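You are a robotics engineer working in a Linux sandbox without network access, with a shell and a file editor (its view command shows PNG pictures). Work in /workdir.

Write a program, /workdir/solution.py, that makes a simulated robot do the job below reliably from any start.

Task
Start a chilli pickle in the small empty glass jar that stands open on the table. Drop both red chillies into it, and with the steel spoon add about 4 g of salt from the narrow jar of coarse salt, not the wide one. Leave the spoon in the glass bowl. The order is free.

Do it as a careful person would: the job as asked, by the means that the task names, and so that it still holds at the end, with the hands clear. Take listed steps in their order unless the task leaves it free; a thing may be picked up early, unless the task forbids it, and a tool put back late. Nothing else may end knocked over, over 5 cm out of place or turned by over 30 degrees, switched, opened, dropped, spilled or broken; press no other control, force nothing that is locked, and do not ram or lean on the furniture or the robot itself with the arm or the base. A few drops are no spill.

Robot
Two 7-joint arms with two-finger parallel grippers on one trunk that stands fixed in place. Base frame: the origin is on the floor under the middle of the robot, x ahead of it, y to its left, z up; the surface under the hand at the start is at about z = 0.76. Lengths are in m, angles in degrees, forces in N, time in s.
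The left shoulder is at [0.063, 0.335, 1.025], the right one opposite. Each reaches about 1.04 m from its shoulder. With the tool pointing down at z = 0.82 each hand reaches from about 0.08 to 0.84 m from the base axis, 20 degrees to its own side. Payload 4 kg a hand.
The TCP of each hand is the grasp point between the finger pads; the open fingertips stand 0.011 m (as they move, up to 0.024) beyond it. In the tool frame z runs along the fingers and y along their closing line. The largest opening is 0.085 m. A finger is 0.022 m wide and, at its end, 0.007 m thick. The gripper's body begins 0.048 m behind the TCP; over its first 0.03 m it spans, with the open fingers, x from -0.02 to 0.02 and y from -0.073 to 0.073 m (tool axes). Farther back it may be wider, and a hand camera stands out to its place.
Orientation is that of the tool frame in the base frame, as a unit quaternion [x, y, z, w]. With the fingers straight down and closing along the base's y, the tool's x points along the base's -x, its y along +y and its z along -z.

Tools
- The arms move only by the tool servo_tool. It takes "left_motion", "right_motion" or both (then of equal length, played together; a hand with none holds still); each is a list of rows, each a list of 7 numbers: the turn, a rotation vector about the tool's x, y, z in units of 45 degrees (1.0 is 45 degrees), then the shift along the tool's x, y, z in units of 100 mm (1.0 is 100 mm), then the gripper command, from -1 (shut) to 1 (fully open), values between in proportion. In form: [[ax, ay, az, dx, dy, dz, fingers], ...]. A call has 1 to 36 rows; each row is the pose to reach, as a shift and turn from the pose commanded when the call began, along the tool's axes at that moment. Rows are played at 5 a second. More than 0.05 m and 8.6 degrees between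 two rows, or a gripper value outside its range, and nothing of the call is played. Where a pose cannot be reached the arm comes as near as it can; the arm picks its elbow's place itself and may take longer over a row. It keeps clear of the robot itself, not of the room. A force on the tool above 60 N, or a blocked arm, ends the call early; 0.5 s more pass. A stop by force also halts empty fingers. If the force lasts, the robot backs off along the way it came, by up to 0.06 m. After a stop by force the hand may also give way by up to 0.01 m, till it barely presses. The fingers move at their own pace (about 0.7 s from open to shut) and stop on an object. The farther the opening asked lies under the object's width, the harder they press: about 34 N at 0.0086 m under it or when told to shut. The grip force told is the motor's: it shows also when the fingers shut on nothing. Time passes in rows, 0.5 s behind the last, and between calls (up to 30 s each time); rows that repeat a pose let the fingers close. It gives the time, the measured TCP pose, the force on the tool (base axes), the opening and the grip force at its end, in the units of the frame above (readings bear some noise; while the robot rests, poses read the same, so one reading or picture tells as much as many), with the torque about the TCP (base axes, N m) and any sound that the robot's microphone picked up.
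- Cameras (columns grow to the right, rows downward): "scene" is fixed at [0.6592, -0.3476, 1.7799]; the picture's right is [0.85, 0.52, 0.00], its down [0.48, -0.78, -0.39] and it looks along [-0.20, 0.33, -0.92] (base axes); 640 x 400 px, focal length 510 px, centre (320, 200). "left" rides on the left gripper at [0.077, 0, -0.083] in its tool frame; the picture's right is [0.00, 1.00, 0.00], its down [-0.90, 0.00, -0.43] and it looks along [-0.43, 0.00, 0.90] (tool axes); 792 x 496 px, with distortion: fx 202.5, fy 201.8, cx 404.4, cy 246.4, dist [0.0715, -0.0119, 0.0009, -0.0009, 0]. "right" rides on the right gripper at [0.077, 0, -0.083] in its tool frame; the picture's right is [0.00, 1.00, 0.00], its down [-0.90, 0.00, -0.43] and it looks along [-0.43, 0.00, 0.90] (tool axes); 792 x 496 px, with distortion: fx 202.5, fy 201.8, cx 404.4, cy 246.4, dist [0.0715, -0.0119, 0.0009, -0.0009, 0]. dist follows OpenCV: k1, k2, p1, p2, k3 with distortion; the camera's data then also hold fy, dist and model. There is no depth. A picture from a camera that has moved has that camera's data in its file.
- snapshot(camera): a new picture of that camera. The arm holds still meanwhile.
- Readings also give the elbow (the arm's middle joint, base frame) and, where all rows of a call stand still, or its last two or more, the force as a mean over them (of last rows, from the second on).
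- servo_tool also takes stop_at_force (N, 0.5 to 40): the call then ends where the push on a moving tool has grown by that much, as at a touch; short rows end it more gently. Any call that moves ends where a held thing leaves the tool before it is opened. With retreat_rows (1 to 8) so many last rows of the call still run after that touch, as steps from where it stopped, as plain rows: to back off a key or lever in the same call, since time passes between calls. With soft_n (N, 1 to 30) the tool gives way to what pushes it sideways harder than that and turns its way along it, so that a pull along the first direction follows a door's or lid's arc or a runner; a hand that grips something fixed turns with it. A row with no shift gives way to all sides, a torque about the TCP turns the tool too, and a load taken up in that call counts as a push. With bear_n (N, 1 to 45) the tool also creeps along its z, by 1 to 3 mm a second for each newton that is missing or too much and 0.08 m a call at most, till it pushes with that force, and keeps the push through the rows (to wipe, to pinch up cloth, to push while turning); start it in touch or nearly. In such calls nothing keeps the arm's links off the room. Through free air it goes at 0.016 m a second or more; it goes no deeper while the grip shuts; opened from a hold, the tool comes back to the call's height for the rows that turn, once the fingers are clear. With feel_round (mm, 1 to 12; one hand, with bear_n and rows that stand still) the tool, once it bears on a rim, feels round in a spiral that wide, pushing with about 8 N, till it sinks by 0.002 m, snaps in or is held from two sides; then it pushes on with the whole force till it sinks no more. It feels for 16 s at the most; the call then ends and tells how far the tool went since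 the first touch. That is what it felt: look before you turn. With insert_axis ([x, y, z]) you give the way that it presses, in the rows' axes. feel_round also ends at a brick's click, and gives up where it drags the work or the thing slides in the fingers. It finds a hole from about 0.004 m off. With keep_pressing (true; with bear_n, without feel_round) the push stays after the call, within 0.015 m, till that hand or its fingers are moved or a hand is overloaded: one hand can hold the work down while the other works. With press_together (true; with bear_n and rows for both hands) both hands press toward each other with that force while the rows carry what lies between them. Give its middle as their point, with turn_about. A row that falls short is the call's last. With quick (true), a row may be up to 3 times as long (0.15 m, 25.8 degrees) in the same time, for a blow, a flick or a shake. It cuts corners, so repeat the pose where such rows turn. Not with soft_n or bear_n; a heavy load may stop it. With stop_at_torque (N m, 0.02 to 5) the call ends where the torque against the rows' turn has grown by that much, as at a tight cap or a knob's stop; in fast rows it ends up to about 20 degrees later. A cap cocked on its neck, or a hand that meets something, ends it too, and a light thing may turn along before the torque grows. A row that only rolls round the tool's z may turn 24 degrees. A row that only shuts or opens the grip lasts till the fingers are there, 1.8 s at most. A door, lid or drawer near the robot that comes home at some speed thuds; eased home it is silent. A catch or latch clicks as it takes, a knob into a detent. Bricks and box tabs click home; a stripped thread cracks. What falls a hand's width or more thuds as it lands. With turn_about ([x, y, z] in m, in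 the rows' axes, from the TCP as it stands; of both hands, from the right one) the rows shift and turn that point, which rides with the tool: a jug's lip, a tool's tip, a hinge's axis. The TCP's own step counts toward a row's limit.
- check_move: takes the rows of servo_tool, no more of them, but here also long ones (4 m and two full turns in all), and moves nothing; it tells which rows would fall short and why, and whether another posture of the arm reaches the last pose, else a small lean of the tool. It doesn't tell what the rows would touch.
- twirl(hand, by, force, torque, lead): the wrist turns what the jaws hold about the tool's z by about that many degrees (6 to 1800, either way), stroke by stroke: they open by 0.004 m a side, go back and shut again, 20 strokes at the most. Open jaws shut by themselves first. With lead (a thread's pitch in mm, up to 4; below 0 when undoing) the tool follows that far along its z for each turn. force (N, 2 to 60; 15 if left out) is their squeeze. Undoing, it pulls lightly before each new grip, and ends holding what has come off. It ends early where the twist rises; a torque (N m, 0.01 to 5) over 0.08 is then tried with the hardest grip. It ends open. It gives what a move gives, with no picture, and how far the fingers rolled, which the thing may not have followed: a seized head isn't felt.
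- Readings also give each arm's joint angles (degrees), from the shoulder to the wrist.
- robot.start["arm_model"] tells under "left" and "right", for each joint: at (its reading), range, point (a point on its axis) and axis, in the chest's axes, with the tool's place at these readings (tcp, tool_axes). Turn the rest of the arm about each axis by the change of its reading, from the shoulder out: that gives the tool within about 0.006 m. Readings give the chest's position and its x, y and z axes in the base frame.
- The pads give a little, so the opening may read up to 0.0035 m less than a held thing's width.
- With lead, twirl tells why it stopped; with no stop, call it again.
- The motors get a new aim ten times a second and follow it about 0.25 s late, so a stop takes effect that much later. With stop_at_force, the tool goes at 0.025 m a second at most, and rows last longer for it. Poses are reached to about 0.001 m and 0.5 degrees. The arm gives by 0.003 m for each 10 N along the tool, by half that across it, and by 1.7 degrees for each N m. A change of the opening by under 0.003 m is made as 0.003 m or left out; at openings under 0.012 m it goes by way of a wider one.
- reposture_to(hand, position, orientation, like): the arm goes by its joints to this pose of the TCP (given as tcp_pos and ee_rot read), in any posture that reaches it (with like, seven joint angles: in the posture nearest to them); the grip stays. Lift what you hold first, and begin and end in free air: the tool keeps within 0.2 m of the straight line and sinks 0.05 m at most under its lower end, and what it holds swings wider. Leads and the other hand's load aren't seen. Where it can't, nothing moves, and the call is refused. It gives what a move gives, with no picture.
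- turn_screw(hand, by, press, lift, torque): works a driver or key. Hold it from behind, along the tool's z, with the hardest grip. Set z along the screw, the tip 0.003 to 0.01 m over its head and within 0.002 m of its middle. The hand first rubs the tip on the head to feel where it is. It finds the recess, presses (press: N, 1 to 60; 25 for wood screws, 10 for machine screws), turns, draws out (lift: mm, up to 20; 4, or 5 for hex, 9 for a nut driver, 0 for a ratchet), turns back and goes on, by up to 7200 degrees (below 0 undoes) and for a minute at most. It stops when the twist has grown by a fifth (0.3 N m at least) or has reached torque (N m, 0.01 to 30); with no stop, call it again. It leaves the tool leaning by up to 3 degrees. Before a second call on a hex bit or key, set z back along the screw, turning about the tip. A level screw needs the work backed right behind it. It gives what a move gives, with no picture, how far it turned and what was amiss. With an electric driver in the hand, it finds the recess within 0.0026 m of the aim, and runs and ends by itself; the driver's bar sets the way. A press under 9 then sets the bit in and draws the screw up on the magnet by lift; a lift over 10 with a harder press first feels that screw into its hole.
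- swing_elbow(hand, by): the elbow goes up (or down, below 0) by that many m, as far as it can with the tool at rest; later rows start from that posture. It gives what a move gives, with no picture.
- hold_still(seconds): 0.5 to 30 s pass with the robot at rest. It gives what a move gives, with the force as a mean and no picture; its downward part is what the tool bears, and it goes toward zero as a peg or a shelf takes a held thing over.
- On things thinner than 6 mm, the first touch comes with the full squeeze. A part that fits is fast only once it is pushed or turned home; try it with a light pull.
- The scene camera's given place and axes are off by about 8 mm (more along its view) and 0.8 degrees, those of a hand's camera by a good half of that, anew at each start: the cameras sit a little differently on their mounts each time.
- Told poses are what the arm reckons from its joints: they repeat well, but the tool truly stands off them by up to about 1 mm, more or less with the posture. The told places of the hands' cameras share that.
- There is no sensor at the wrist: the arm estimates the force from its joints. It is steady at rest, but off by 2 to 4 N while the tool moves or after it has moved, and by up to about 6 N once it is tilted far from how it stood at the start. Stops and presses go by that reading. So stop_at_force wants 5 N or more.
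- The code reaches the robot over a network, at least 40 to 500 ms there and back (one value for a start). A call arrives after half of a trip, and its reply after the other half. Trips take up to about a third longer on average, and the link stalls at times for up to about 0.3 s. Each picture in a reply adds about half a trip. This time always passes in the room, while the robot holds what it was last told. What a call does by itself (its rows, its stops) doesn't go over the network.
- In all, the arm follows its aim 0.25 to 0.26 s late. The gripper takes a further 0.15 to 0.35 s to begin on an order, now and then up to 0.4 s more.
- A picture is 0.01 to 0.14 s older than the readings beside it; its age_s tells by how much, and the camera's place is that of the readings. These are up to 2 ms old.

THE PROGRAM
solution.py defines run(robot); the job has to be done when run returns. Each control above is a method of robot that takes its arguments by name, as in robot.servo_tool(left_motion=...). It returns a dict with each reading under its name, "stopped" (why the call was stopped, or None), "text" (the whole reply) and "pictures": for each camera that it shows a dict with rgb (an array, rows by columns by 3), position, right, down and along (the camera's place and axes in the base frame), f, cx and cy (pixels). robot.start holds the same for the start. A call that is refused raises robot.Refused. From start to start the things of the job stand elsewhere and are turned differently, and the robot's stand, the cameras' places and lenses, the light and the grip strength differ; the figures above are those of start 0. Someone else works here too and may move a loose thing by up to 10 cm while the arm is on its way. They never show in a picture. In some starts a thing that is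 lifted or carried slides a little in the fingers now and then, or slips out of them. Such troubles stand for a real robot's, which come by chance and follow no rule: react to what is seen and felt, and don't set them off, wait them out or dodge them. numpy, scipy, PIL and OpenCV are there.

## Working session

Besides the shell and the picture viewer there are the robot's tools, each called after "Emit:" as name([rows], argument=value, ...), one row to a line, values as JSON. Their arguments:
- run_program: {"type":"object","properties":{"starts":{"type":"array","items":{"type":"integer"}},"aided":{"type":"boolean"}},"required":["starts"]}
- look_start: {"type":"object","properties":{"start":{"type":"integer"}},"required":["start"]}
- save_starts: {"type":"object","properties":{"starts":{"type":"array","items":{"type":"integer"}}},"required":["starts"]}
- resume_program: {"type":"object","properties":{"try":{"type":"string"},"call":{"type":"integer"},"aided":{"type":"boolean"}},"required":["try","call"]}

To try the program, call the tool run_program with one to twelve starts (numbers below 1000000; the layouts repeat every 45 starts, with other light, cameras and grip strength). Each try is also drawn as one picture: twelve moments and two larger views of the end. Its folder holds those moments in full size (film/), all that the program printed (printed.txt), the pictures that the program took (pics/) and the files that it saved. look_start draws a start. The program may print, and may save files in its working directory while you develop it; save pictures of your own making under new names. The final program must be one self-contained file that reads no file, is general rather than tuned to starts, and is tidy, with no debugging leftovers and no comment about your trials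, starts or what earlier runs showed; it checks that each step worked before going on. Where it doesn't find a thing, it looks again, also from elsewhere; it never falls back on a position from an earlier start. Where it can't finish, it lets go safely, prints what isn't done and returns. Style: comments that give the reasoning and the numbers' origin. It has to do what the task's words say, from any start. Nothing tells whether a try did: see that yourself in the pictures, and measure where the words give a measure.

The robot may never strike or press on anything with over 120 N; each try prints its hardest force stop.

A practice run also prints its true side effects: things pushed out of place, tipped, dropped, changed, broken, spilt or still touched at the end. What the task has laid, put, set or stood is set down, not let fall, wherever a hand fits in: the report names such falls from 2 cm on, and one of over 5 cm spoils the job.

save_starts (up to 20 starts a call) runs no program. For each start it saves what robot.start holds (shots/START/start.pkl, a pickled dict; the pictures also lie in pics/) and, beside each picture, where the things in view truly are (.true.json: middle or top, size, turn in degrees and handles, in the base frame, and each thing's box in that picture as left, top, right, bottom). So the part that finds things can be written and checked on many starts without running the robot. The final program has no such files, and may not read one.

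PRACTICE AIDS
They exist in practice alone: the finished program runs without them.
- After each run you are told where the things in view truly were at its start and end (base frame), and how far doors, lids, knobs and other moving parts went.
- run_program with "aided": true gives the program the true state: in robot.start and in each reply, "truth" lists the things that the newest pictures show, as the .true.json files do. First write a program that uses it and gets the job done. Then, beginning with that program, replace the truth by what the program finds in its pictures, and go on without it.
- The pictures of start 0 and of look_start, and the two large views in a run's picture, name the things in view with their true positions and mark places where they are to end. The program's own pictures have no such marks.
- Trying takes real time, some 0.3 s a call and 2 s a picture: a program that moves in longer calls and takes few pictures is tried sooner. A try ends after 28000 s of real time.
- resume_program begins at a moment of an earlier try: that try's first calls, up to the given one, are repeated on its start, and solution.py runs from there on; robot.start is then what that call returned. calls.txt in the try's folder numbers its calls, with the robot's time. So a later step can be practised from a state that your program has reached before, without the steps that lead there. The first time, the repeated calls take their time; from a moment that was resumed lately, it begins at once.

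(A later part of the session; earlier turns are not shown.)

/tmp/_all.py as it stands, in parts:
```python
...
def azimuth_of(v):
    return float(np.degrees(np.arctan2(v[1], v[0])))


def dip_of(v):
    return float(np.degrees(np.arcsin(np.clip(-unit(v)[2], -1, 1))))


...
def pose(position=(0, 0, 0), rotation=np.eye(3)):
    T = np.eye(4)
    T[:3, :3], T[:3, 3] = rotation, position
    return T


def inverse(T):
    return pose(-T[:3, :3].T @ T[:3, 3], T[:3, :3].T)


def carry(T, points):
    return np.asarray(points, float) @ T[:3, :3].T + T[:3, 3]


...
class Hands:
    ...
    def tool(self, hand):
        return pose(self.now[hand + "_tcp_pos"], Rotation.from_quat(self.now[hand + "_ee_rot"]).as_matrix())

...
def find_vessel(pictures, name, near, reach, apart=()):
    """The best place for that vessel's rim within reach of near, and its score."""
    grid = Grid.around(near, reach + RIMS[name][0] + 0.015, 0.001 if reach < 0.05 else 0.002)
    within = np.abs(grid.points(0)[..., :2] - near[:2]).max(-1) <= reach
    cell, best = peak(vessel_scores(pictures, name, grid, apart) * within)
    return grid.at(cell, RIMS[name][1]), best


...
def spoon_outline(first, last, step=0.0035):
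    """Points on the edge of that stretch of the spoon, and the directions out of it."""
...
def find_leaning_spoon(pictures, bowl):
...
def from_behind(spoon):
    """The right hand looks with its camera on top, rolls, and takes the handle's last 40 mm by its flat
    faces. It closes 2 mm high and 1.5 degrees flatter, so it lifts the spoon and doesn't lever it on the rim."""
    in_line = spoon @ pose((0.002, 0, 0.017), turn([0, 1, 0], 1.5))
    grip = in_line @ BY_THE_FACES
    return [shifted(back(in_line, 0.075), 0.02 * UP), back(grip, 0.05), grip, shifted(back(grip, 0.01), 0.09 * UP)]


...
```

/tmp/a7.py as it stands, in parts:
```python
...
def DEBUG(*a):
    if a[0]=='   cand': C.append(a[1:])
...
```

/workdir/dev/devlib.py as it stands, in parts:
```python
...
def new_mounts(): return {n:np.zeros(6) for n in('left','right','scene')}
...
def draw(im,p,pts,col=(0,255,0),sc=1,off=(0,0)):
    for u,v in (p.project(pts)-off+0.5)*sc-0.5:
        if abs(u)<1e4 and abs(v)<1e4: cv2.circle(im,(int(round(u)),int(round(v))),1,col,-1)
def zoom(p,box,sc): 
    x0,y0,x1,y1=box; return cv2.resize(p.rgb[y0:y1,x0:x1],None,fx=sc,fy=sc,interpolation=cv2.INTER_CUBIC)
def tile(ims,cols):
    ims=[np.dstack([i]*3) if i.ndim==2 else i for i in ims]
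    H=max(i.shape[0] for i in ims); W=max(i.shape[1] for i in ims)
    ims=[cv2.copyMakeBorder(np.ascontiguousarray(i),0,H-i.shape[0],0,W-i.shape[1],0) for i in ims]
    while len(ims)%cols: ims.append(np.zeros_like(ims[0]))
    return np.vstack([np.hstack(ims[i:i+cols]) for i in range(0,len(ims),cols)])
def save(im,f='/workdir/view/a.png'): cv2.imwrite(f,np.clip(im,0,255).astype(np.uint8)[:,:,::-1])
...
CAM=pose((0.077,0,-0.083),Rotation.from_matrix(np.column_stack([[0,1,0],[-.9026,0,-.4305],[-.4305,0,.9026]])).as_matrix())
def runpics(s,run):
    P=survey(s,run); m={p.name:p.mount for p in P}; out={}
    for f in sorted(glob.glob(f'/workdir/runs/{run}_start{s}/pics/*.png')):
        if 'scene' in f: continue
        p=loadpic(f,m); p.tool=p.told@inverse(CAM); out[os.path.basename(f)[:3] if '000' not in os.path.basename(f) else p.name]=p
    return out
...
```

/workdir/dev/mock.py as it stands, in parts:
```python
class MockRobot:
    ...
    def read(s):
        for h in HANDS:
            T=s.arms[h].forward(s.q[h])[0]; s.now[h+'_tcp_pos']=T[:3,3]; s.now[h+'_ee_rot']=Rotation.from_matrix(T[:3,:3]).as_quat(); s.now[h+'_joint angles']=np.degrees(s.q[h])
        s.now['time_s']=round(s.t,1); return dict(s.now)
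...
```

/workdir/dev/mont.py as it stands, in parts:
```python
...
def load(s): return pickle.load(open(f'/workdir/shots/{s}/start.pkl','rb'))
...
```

View /workdir/view/a.png

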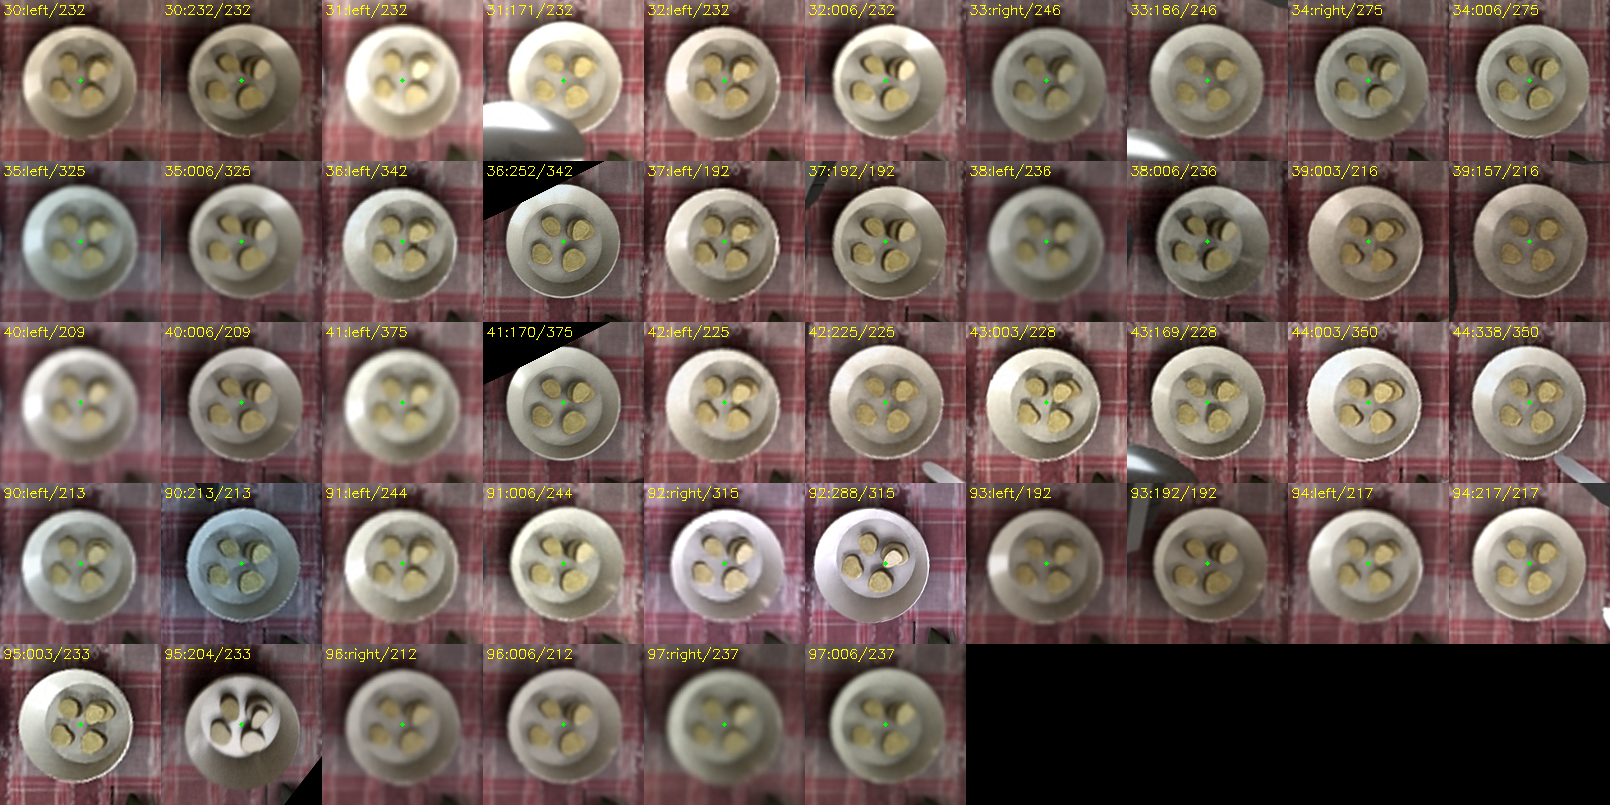

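```bash
cd /workdir && sed -n 1,110p src/45_spoon.py && cat > /tmp/sp.py <<'EOF'
exec(open('/workdir/dev/devlib.py').read()); DEBUG=lambda *a:None
jobs=[('031',s) for s in range(30,34)]+[('032',s) for s in range(34,42)]+[('033',s) for s in range(42,45)]+[('035',s) for s in range(90,98)]
for run,s in jobs:
    m=new_mounts(); out=[]
    for f in sorted(glob.glob(f'/workdir/runs/{run}_start{s}/pics/*_right.json')):
        d=json.load(open(f)); T=pose(d['position'],np.column_stack([d['right'],d['down'],d['along']]))@inverse(CAM)
        z=T[:3,2]
        if 0.85<T[2,3]<0.92 and -0.55<z[2]<-0.2 and abs(T[2,1])<0.1 and T[2,0]>0.5 and 30<azimuth_of(z)<120:
            out.append('%s z=%.3f dip=%.1f az=%.0f at %s'%(os.path.basename(f)[:3],T[2,3],dip_of(z),azimuth_of(z),T[:2,3].round(3)))
    print(s,out)
EOF
python3 /tmp/sp.py
```

```text
# The spoon's frame: origin at the handle's end, z along the handle, x toward the hollow side.
# Rows: distance from the end, half width, height over the handle's plane.
# The bowl is an ellipse of 56 by 37 mm, a little narrower toward the tip.
SPOON = np.array([[0, 0, 0], [2, 3, 0], [5, 4.5, 0], [10, 5.7, 0], [18, 6.5, 0], [35, 6.5, 0], [70, 5.8, 0],
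                  [85, 4.2, 0], [98, 3, -1.5], [108, 4, -4]]
                 + [[140 + 28 * np.cos(t), 18.5 * np.sin(t) * (1 - 0.065 * np.cos(t)), -4]
                    for t in np.linspace(2.8, 0, 18)]) / 1000
SPOON_TIP = np.array([-0.004, 0, 0.168])
SPOON_OVERHANG = 0.0585     # of the handle beyond the glass bowl's rim, when the tip has slid to the far wall
BY_THE_FACES = pose(rotation=turn([0, 0, 1], 90))       # the right tool in the spoon's frame, its camera to the right


def spoon_outline(first, last, step=0.0035):
    """Points on the edge of that stretch of the spoon, and the directions out of it."""
    ring = np.vstack([SPOON[:, ::-1], (SPOON[:, ::-1] * [1, -1, 1])[::-1]])
    run = np.concatenate([[0], np.cumsum(np.linalg.norm(np.diff(ring, axis=0), axis=1))])
    at = np.arange(0.001, run[-1], step)
    edge, ahead = (np.column_stack([np.interp(at + d, run, c) for c in ring.T]) for d in (0, 0.001))
    out = np.cross(ahead - edge, [1, 0, 0])
    keep = (first <= edge[:, 2]) & (edge[:, 2] <= last)
    return edge[keep], (out / np.linalg.norm(out, axis=1, keepdims=True))[keep]


def steel_features(picture):
    """Redness, log brightness, and whether the gripper is in the way."""
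    return np.dstack([blur(redness(picture), 0.6), blur(np.log(picture.rgb[..., 0].astype(np.float32) + 8), 0.6),
                      picture.free().astype(np.float32)])


def outline_score(pictures, features, poses, outline, spread=0.0):
    """How well a steel shape fits at each pose, up to 1: grey inside, and either redder outside or
    a step in brightness. Steel mirrors the room, so it may be the darker or the lighter side."""
    edge, out = outline
    turns, origins = poses[:, :3, :3].transpose(0, 2, 1), poses[:, None, :3, 3]
    score, count = np.zeros((2, len(poses)))
    for p, feature in zip(pictures, features):
        reach = max(spread, 0.0005, 1.1 * np.linalg.norm(carry(poses[0], edge.mean(0)) - p.eye) / p.focal[0])
        inner, outer = (p.sample(feature, (edge + d * out) @ turns + origins) for d in (-min(reach, 0.003), reach))
        seen = (inner[..., 2] * outer[..., 2] > 0.99) * min(1, 0.002 / reach + spread / 0.004)
        grey = np.clip((0.55 - inner[..., 0]) / 0.4, 0, 1)
        step = np.tanh((outer[..., 0] - inner[..., 0]) / 0.4) + np.tanh(np.abs(outer[..., 1] - inner[..., 1]) / 0.5)
        score += np.mean(seen * grey * step / 2, 1)
        count += np.mean(seen, 1)
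    return score / (count + 0.15)


def climb(score, start, spread, rounds=6, tries=160):
    """Best parameters near start, by sampling ever closer round the best ones so far."""
    random = np.random.default_rng(0)
    best, spread = np.array(start, float), np.array(spread, float)
    for _ in range(rounds):
        samples = np.vstack([best, best + spread * random.standard_normal((tries, len(best)))])
        top = samples[np.argsort(-score(samples))[:tries // 12]]
        best, spread = top[:4].mean(0), 0.3 * spread + 0.8 * top.std(0)
    return best, float(score(best[None])[0])


def leaning(bowl, x):
    """Poses of a spoon that leans in the bowl, from rows of: the azimuth where it lies on the rim,
    its skew from that radius, how far it sticks out, its lift. Its tip lies 45 mm under the rim."""
    slope = np.degrees(np.arcsin(0.0452 / (SPOON_TIP[2] - np.clip(x[:, 2], 0.03, 0.1))))
    rim = [*bowl[:2], 0.8157] + RIMS["glass bowl"][0] * heading(x[:, 0], 0 * slope).T + np.outer(x[:, 3], UP)
    turns = Rotation.from_euler("ZY", np.column_stack([x[:, 0] + x[:, 1] + 180, slope]), degrees=True).as_matrix()
    poses = np.tile(np.eye(4), (len(x), 1, 1))
    poses[:, :3, :3] = turns @ axes([1, 0, 0], UP)
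    poses[:, :3, 3] = rim - x[:, 2:3] * poses[:, :3, 2]
    return poses


def find_leaning_spoon(pictures, bowl):
    features = [steel_features(p) for p in pictures]
    handle, whole = spoon_outline(0, 0.075), spoon_outline(0, 0.125)
    guesses = np.array(list(itertools.product(range(0, 360, 3), range(-30, 31, 5), (0.055, 0.065), [0])))
    guess = guesses[np.argmax(outline_score(pictures, features, leaning(bowl, guesses), handle, 0.003))]

    def score(x):
        return (outline_score(pictures, features, leaning(bowl, x), whole)
                - 0.01 * np.sum(((x[:, 2:] - [SPOON_OVERHANG, 0]) / [0.007, 0.002]) ** 2, 1))

    best, fit = climb(score, guess, [1.5, 3, 0.004, 0.0007])
    DEBUG('   spoon', best.round(4), round(fit, 2))
    return leaning(bowl, best[None])[0], fit


def held_spoon_poses(x):
    """Poses in the tool frame from rows of: the handle's end (3), its turn in the pads' plane and out of it."""
    poses = np.tile(np.eye(4), (len(x), 1, 1))
    poses[:, :3, :3], poses[:, :3, 3] = Rotation.from_euler("YX", x[:, 3:], degrees=True).as_matrix(), x[:, :3]
    return poses @ inverse(BY_THE_FACES)


def fit_held_spoon(picture, tool, guess):
    """The spoon's pose in the hand whose tool is at that pose, from the other hand's picture, and how
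    well it fits. The flat pads leave it free to slide and turn in their plane, and little else."""
    features = [steel_features(picture)]
    distance = np.linalg.norm(carry(tool @ guess, SPOON_TIP) - picture.eye)
    outline = spoon_outline(0.115, 1, 0.0015) if distance < 0.1 else spoon_outline(0.05, 1, 0.0025)
    usual = np.array([guess[0, 3], 0, guess[2, 3], np.degrees(np.arctan2(guess[0, 2], guess[2, 2])), 0])
    loose = np.array([0.002, 0.0004, 0.007, 3.5, 0.6])

    def score(x, spread=0.0):
        return (outline_score([picture], features, tool @ held_spoon_poses(x), outline, spread)
                - 0.004 * np.sum(((x - usual) / loose) ** 2, 1))

    rough, _ = climb(lambda x: score(x, 0.003), usual, loose, rounds=3, tries=500)
    rough, _ = climb(lambda x: score(x, 0.0015), rough, loose / 3, rounds=2)
    fits = [climb(score, start, [0.001, 0.0003, 0.0015, 0.7, 0.4]) for start in (rough, usual)]
    best, fit = max(fits, key=lambda found: found[1])
30 ['045 z=0.885 dip=23.6 az=42 at [0.503 0.098]', '183 z=0.888 dip=24.1 az=43 at [0.514 0.091]', '198 z=0.891 dip=25.1 az=42 at [ 0.59  -0.225]']
31 ['085 z=0.886 dip=23.9 az=40 at [0.55  0.055]', '180 z=0.888 dip=23.7 az=69 at [0.625 0.002]', '213 z=0.892 dip=25.3 az=42 at [ 0.706 -0.008]']
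32 ['083 z=0.884 dip=23.2 az=43 at [0.509 0.097]', '180 z=0.888 dip=23.8 az=58 at [0.549 0.062]']
33 ['092 z=0.884 dip=23.4 az=37 at [0.549 0.059]', '196 z=0.889 dip=23.6 az=38 at [0.554 0.053]']
34 ['103 z=0.884 dip=23.4 az=66 at [ 0.563 -0.047]', '225 z=0.888 dip=24.0 az=83 at [ 0.615 -0.06 ]']
35 ['075 z=0.884 dip=23.2 az=43 at [0.507 0.097]', '139 z=0.888 dip=23.7 az=59 at [0.548 0.063]', '143 z=0.885 dip=23.4 az=58 at [0.546 0.065]', '275 z=0.888 dip=24.0 az=73 at [0.59  0.048]']
36 ['072 z=0.883 dip=23.2 az=39 at [0.504 0.054]', '195 z=0.888 dip=23.8 az=71 at [ 0.584 -0.002]', '216 z=0.880 dip=22.1 az=40 at [0.513 0.052]', '294 z=0.887 dip=23.8 az=56 at [0.544 0.02 ]']
37 ['043 z=0.885 dip=23.7 az=51 at [ 0.526 -0.022]', '141 z=0.889 dip=24.0 az=52 at [ 0.531 -0.03 ]', '155 z=0.891 dip=25.3 az=36 at [ 0.608 -0.283]']
38 ['083 z=0.885 dip=23.0 az=45 at [0.512 0.143]', '185 z=0.889 dip=23.6 az=76 at [0.599 0.095]']
39 ['062 z=0.887 dip=23.9 az=54 at [ 0.528 -0.026]', '166 z=0.888 dip=23.8 az=53 at [ 0.535 -0.025]']
40 ['074 z=0.885 dip=23.5 az=39 at [0.5   0.055]', '158 z=0.888 dip=23.9 az=55 at [0.542 0.017]']
41 ['068 z=0.886 dip=23.4 az=39 at [0.502 0.054]', '217 z=0.889 dip=23.6 az=41 at [0.509 0.052]', '220 z=0.887 dip=22.8 az=43 at [0.511 0.052]', '326 z=0.886 dip=24.3 az=41 at [0.512 0.054]']
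42 ['075 z=0.887 dip=23.8 az=42 at [0.504 0.051]', '176 z=0.888 dip=23.6 az=55 at [0.543 0.019]']
43 ['047 z=0.885 dip=23.1 az=36 at [0.546 0.064]', '178 z=0.889 dip=23.6 az=38 at [0.552 0.051]']
44 ['072 z=0.885 dip=23.7 az=52 at [ 0.528 -0.023]', '164 z=0.889 dip=24.2 az=52 at [ 0.536 -0.029]']
90 ['063 z=0.883 dip=23.5 az=52 at [ 0.525 -0.024]', '064 z=0.883 dip=23.5 az=52 at [ 0.526 -0.024]', '177 z=0.891 dip=25.1 az=33 at [ 0.617 -0.154]', '196 z=0.892 dip=25.0 az=33 at [ 0.617 -0.155]']
91 ['069 z=0.884 dip=23.3 az=54 at [0.533 0.023]', '191 z=0.888 dip=23.7 az=56 at [0.54  0.016]']
92 ['177 z=0.882 dip=22.7 az=53 at [ 0.539 -0.029]', '250 z=0.888 dip=24.0 az=67 at [ 0.574 -0.053]']
93 ['064 z=0.886 dip=23.8 az=39 at [0.503 0.053]', '140 z=0.887 dip=23.7 az=55 at [0.542 0.015]', '175 z=0.892 dip=24.8 az=47 at [ 0.622 -0.173]']
94 ['083 z=0.884 dip=23.1 az=44 at [0.514 0.141]', '168 z=0.888 dip=23.9 az=46 at [0.521 0.14 ]']
95 ['074 z=0.884 dip=23.4 az=64 at [ 0.606 -0.043]', '181 z=0.887 dip=24.1 az=50 at [ 0.579 -0.021]', '195 z=0.890 dip=25.3 az=32 at [ 0.838 -0.099]']
96 ['080 z=0.887 dip=24.2 az=55 at [ 0.53 -0.03]', '162 z=0.888 dip=23.9 az=67 at [ 0.574 -0.052]']
97 ['066 z=0.884 dip=23.3 az=51 at [ 0.527 -0.023]', '188 z=0.888 dip=23.9 az=67 at [ 0.574 -0.052]']
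```

```bash
cd /workdir && cat > /tmp/sp2.py <<'EOF'
exec(open('/workdir/dev/devlib.py').read())
ims=[]
for s,n,bowl in ((92,'177',(0.64,0.109)),(96,'080',(0.64,0.11)),(97,'066',(0.64,0.111)),(90,'064',(0.64,0.11))):
    P=runpics(s,'035'); p=P[n]; p.opening=0.036
    place,score=find_vessel([p],'glass bowl',np.array([*bowl,0.8]),0.02); print(s,place.round(4),score)
    sp,fit=find_leaning_spoon([p],place)
    v,near,grip,up=from_behind(sp)
    print(' view',p.tool[:3,3].round(4),v[:3,3].round(4),'near',near[:3,3].round(4),'grip',grip[:3,3].round(4),azimuth_of(grip[:3,2]),dip_of(grip[:3,2]))
    box=(300,130,500,330); im=zoom(p,box,4).copy(); e,_=spoon_outline(0,0.17); draw(im,p,carry(sp,e),sc=4,off=box[:2]); ims.append(im)
save(tile(ims,2))
EOF
python3 /tmp/sp2.py; sed -n 1,175p src/60_job.py
```

```text
92 [0.6378 0.1087 0.8114] 0.6318210959434509
   spoon [234.8021  -0.6966   0.061    0.0003] 0.42
 view [ 0.5387 -0.029   0.8815] [ 0.5378 -0.0308  0.8863] near [ 0.5513 -0.0122  0.8563] grip [0.5781 0.0249 0.8364] 54.10545434056984 23.499796110583297
96 [0.6387 0.1066 0.8114] 0.579305112361908
   spoon [227.0652   5.7276   0.0578   0.0002] 0.25
 view [ 0.5302 -0.0301  0.8868] [ 0.5314 -0.0242  0.8834] near [ 0.5453 -0.0058  0.8537] grip [0.5732 0.0309 0.8345] 52.792762989168885 22.70418551904042
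97 [0.6386 0.1062 0.8114] 0.5592299699783325
   spoon [226.1843   6.1093   0.0573   0.0003] 0.28
 view [ 0.5268 -0.0231  0.8837] [ 0.53   -0.0231  0.8832] near [ 0.5441 -0.0049  0.8535] grip [0.5724 0.0316 0.8343] 52.293664800773215 22.60794508374453
90 [0.6404 0.1093 0.8114] 0.5833250284194946
   spoon [226.1168   5.7618   0.0583   0.0001] 0.37
 view [ 0.5255 -0.0241  0.883 ] [ 0.5308 -0.02    0.8838] near [ 0.545  -0.0019  0.8541] grip [0.5735 0.0344 0.8347] 51.8786159724459 22.828521956988887


# ---------------------------------------------------------------- handling and looking

# Where the hands look from: position, azimuth and dip of the tool. The camera looks 25 degrees lower.
VIEWS = (("left", (0.48, 0.27, 1.04), -8, 56), ("right", (0.46, -0.22, 1.04), 15, 56),
         ("right", (0.68, -0.17, 1.02), 20, 42), ("left", (0.78, 0.25, 1.02), -12, 42))
MORE_VIEWS = (("left", (0.72, 0.45, 1.04), 20, 42), ("right", (0.70, -0.45, 1.04), -15, 42),
              ("right", (0.55, -0.10, 1.06), 35, 65), ("left", (0.55, 0.10, 1.06), -35, 65))
NEAR_VIEWS = (("right", (0.42, -0.28, 1.05), 0, 70), ("left", (0.42, 0.08, 1.05), -20, 70))
REST = {"left": pose((0.52, 0.33, 1.05), axes(heading(0, 50), UP)),
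        "right": pose((0.57, -0.28, 1.05), axes(heading(58, 15), UP))}


class Slipped(Exception):
    """A thing has left the fingers, or was never between them."""


def back(T, distance):
    return shifted(T, -distance * T[:3, 2])


class Worker(Hands):
    """Knows where the vessels stand and what the hands hold, and keeps checking both."""

    def __init__(self, robot):
        super().__init__(robot)
        self.pictures = [self.picture(h, robot.start) for h in HANDS]
        self.places = {}                        # middle of each vessel's rim
        self.homes = {}                         # where that belongs
        self.trails = {}                        # times and places of its sightings since it was last set down
        self.held = {h: None for h in HANDS}
        self.in_hand = {}                       # pose of the held thing in the tool frame
        self.bulk = {}                          # balls round it, in its own frame
        self.width = {}                         # opening that the fingers read on it
        self.on_spoon = 0.0                     # grams of salt

    def go(self, hand, *poses, **options):
        arrived = self.move(hand, *poses, **options)
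        self.feel(hand, arrived)
        if not arrived:
            raise GiveUp("the %s hand was stopped (%s)" % (hand, self.stop))

    def go_best(self, hand, options, opening=None, make_room=True, **more):
        """Where there is no way, the other hand may be what bars it."""
        try:
            index = self.reach(hand, options, None if self.held[hand] else opening, **more)
        except GiveUp as reason:
            DEBUG('   BARRED', hand, reason, self.stop)
            self.feel(hand, False)
            if not make_room or gap(self.aim[OTHER[hand]], REST[OTHER[hand]])[0] < 0.01:
                raise
            self.rest(OTHER[hand], make_room=False)
            return self.go_best(hand, options, opening, False, **more)
        self.feel(hand, True)
        return index

    def feel(self, hand, arrived):
        """Fingers that have lost their thing shut further."""
        if self.held[hand] and not arrived:
            self.now = self.robot.hold_still(seconds=1.0)
        for h in HANDS:
            told = h == hand and "left the tool" in (self.stop or "")
            if self.held[h] and (told or self.opening(h) < 0.35 * self.width[h]):
                name = self.held[h]
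                self.release(h, self.width[h] + 0.02)
                raise Slipped("the %s slipped out of the %s hand" % (name, h))

    def grasp(self, hand, name, widths, in_hand, balls):
        """Shuts the fingers; balls (x, y, z, radius) give the thing's bulk in its own frame."""
        before, width = self.opening(hand), self.fingers(hand, 0.0)
        DEBUG('   grasp', hand, name, width, self.now[hand + '_finger_force'], self.now[hand + '_contact_force'], self.now['time_s'])
        if not widths[0] <= width <= widths[1]:
            self.fingers(hand, before)
            self.go(hand, back(self.aim[hand], 0.06), step=0.02)
            raise Slipped("the %s hand did not get hold of the %s" % (hand, name))
        self.held[hand], self.width[hand], self.bulk[hand] = name, width, balls
        self.trails.pop(name, None)
        self.hold(hand, in_hand)

    def hold(self, hand, in_hand):
        self.in_hand[hand] = in_hand
        self.load[hand] = [(*carry(in_hand, ball[:3]), ball[3]) for ball in self.bulk[hand]]

    def release(self, hand, opening):
        self.held[hand], self.load[hand] = None, []
        self.fingers(hand, opening)

    def holding(self, hand, thing):
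        """The tool pose that has the held thing at this pose."""
        return thing @ inverse(self.in_hand[hand])

    def rise(self, hand):
        """Straight up, till the hand is over the jars; at full stretch it has to draw in, too."""
        here = self.aim[hand]
        if here[2, 3] < 0.95:
            inward = unit((self.arms[hand].shoulder - here[:3, 3]) * [1, 1, 0])
            ends = [shifted(here, (0.96 - here[2, 3]) * UP + more * inward) for more in (0, 0.03, 0.08)]
            short = self.postures(hand, [line(here, end) for end in ends])[1].max(1)
            self.go(hand, ends[int(np.argmin(np.maximum(short, 0.002)))], step=0.025)

    def rest(self, hand, make_room=True):
        """Aside and high up. A hand that would spill salt on the way stays where it is."""
        if self.held[hand] != "salt jar" and not (self.held[hand] == "spoon" and self.on_spoon):
            self.rise(hand)
            aside = REST[hand] @ BY_THE_FACES if self.held[hand] == "spoon" else REST[hand]
            self.go_best(hand, [(0, [aside])], 0.085, make_room)

    def make_way(self, hand, place):
        if np.linalg.norm(self.aim[hand][:3, 3] - place) < 0.27 and gap(self.aim[hand], REST[hand])[0] > 0.01:
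            self.rest(hand)

    def insist(self, step):
        """A step starts from what it sees and holds, so after a mishap it is simply begun again:
        up to eight times after a slip, twice after anything else. That includes a picture that
        shows too little to reckon with."""
        patience = 8
        while True:
            try:
                return step()
            except (Slipped, GiveUp, self.robot.Refused, ValueError, LookupError, cv2.error) as mishap:
                DEBUG('MISHAP', mishap, '' if isinstance(mishap, (Slipped, GiveUp)) else __import__('traceback').format_exc(), self.now['time_s'], self.stop, [self.tool(h)[:3, 3].round(3) for h in HANDS])
                patience -= 1 if isinstance(mishap, Slipped) else 3
                if patience < 0:
                    raise GiveUp(mishap)
                print("Trying again: %s." % mishap)

    def look_from(self, views):
        """Pictures from those of the views that a free hand can get to."""
        pictures = []
        for hand, position, azimuth, dip in views:
            view = pose(position, axes(heading(azimuth, dip), UP))
            options = [(100 * more, [shifted(view, more * UP)]) for more in (0, 0.05)]
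            if not self.held[hand] and self.rank(hand, options, 0.085, HANDS):
                self.go_best(hand, options, opening=0.085)
                pictures.append(self.picture(hand))
        return pictures

    def creeps(self, name):
        places = np.reshape([place for _, place in self.trails.get(name, [])], (-1, 3))
        return np.sum(np.linalg.norm(np.diff(places, axis=0), axis=1) > 0.004) > 1

    def note(self, name, place):
        """A vessel belongs where it first stood, or where someone has set it since. That shows as one long
        step, whereas a jar that creeps makes many short ones, of 12 mm a second at the most."""
        place = np.array([*place[:2], RIMS[name][1]])
        self.homes.setdefault(name, place)
        if name in self.trails:
            time, last = self.trails[name][-1]
            if np.linalg.norm(place - last) > max(0.045, 0.012 * (self.now["time_s"] - time) * self.creeps(name)):
                self.homes[name] = self.homes[name] + place - last
                DEBUG('   SOMEONE moved', name, (place - last).round(3))
                del self.trails[name]
        self.trails.setdefault(name, []).append((self.now["time_s"], place))
        self.places[name] = place
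        self.room.glass[name] = (place[0], place[1], RIMS[name][2], RIMS[name][1] + 0.001)
        self.room.clear(place, RIMS[name][2] + 0.03)

    def place(self, name):
        if name not in self.places:
            raise GiveUp("the %s was not found" % name)
        return self.places[name]

    def survey(self):
        """Looks over the table, sets the cameras right and finds the three vessels."""
        for views in (VIEWS, MORE_VIEWS):
            self.pictures += self.look_from(views)
            calibrate(self.pictures[-8:], self.mounts)
            self.room.survey(self.pictures)
            for name in ("glass bowl", "salt jar", "empty jar"):
                self.search(name)
            if len(self.places) == 3:
                return

    def search(self, name):
```

View /workdir/view/a.png

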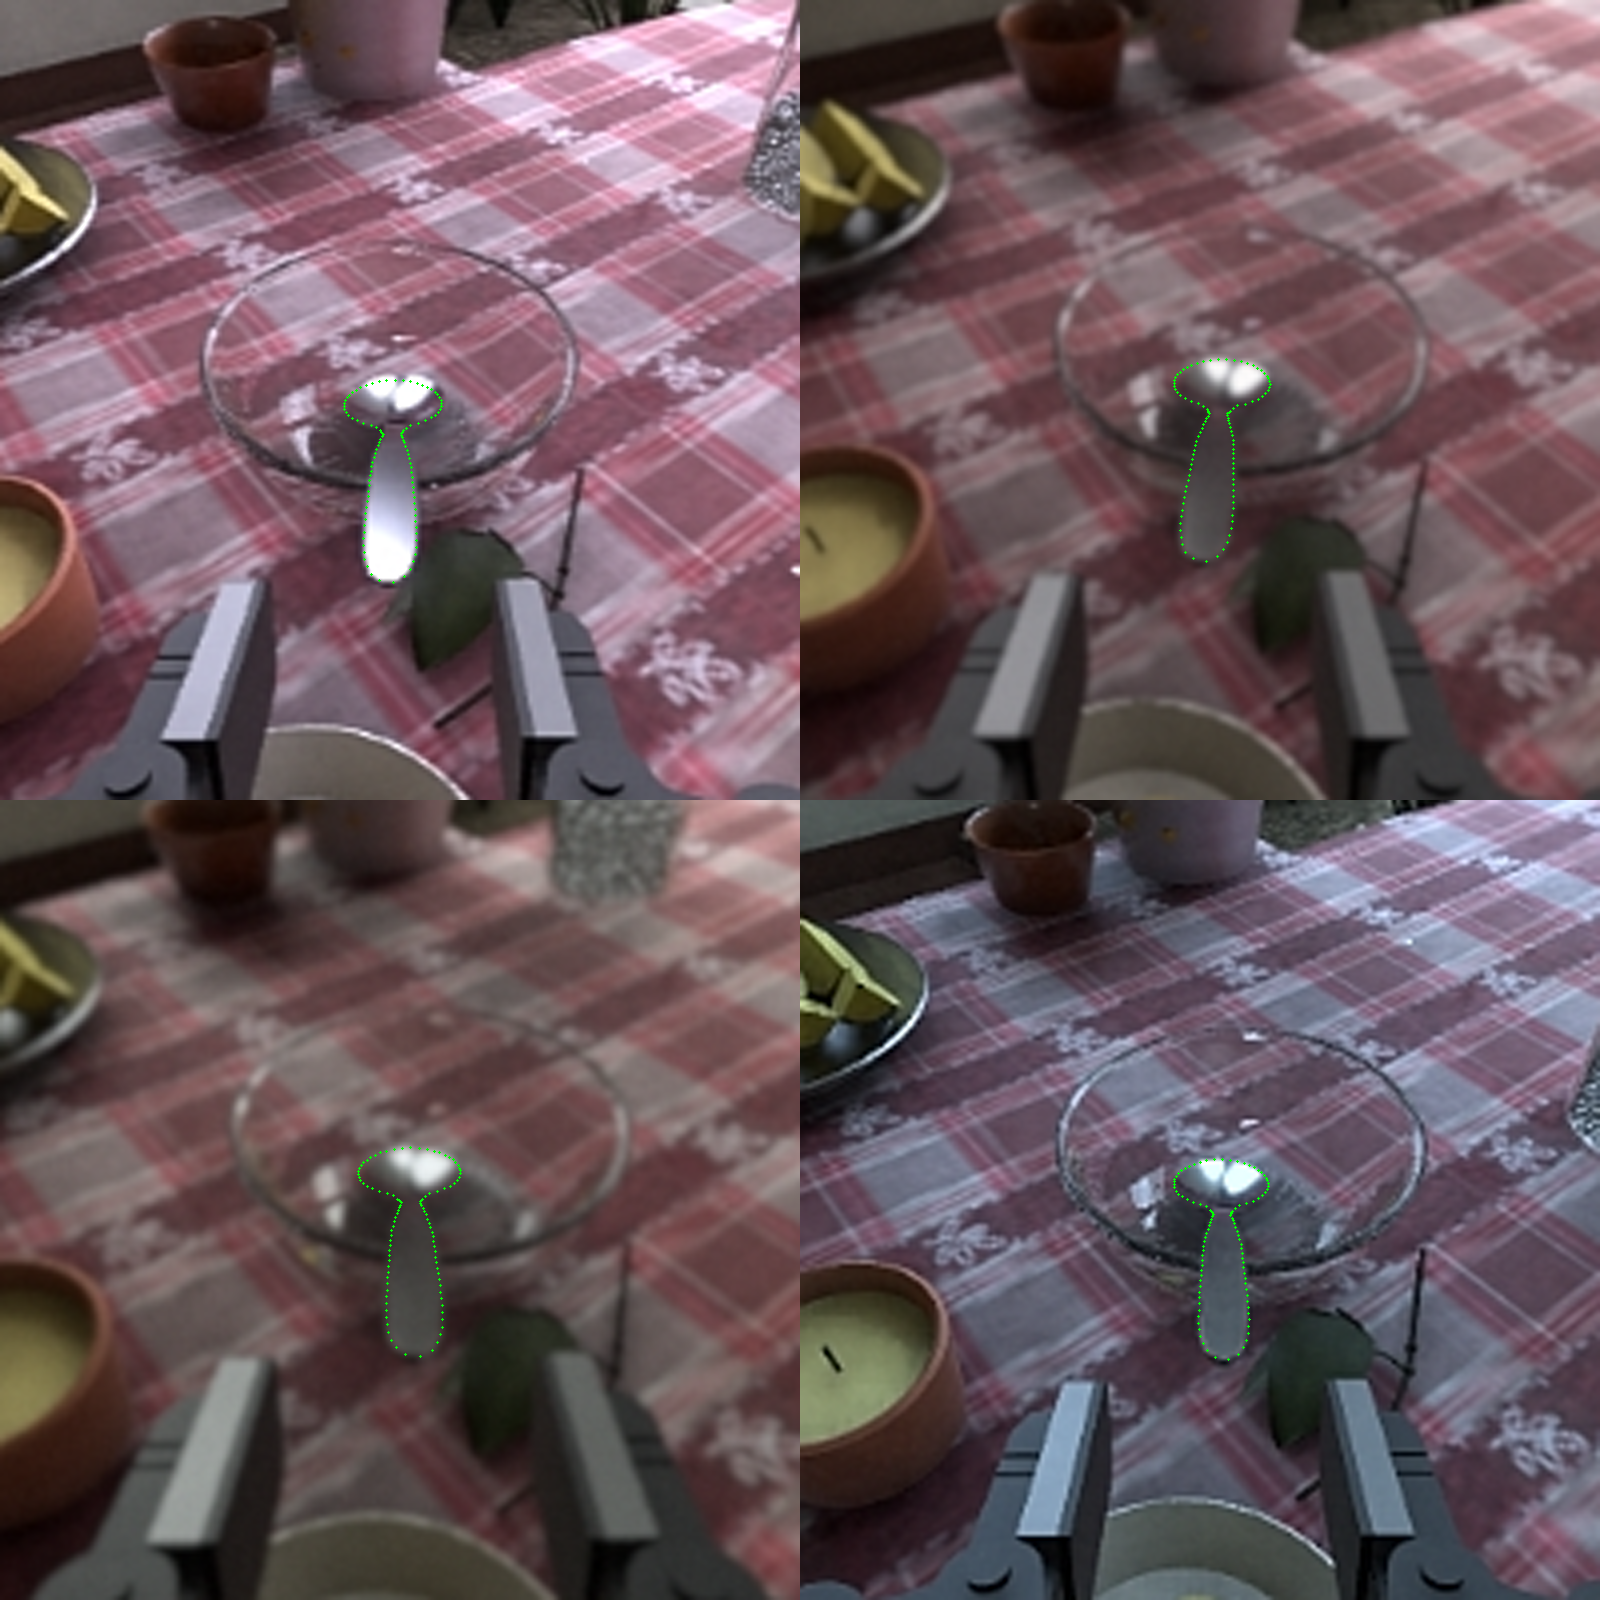

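```bash
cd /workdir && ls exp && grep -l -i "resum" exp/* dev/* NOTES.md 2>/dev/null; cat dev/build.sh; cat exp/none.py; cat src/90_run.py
```

```text
chilli.py
e10.py
e12.py
fallen.py
foot.py
foot2.py
forced.py
grip.py
none.py
repose.py
slid.py
spill.py
survey.py
dev/counts.pkl
dev/singles.pkl
NOTES.md
#!/bin/bash
# build.sh [exp file] : solution.py = src/*.py + debug + experiment
cd /workdir; cat src/*.py dev/debug.py $1 > solution.py; python3 -m py_compile solution.py && wc -l solution.py


def run(robot):
    """The salt goes in first, while the jar's floor is bare and the grains on it can be counted. Where
    a step fails, the others are still done, and then it and those after it get a second turn."""
    job = Job(robot)
    preparation = [("look over the table", job.look_around), ("stand the pickle jar on clean cloth", job.clear_footing)]
    steps = [("add the salt", job.add_salt),
             ("put the salt jar back", job.return_salt_jar),
             ("leave the spoon in the glass bowl", job.return_spoon),
             ("keep the pickle jar still", job.stop_creeping),
             ("drop both red chillies in", job.add_chillies),
             ("leave the salt jar in its place", lambda: job.mind("salt jar")),
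             ("leave the pickle jar in its place", lambda: job.mind("empty jar"))]

    def attempt(steps):
        failed = {}
        for text, step in steps:
            try:
                job.insist(step)
            except GiveUp as reason:
                failed[text] = reason
            DEBUG('STEP', text, job.now['time_s'], failed.get(text))
        return failed

    attempt(preparation)
    failed = attempt(steps)
    failed = attempt(itertools.dropwhile(lambda step: step[0] not in failed, steps))
    for text, reason in {**failed, **attempt([("clear the hands", job.let_go)])}.items():
        print("Not done: %s (%s)." % (text, reason))
    print("In the jar: about %.1f g of salt and %d red chillies." % (job.salt, job.pods_in))
```

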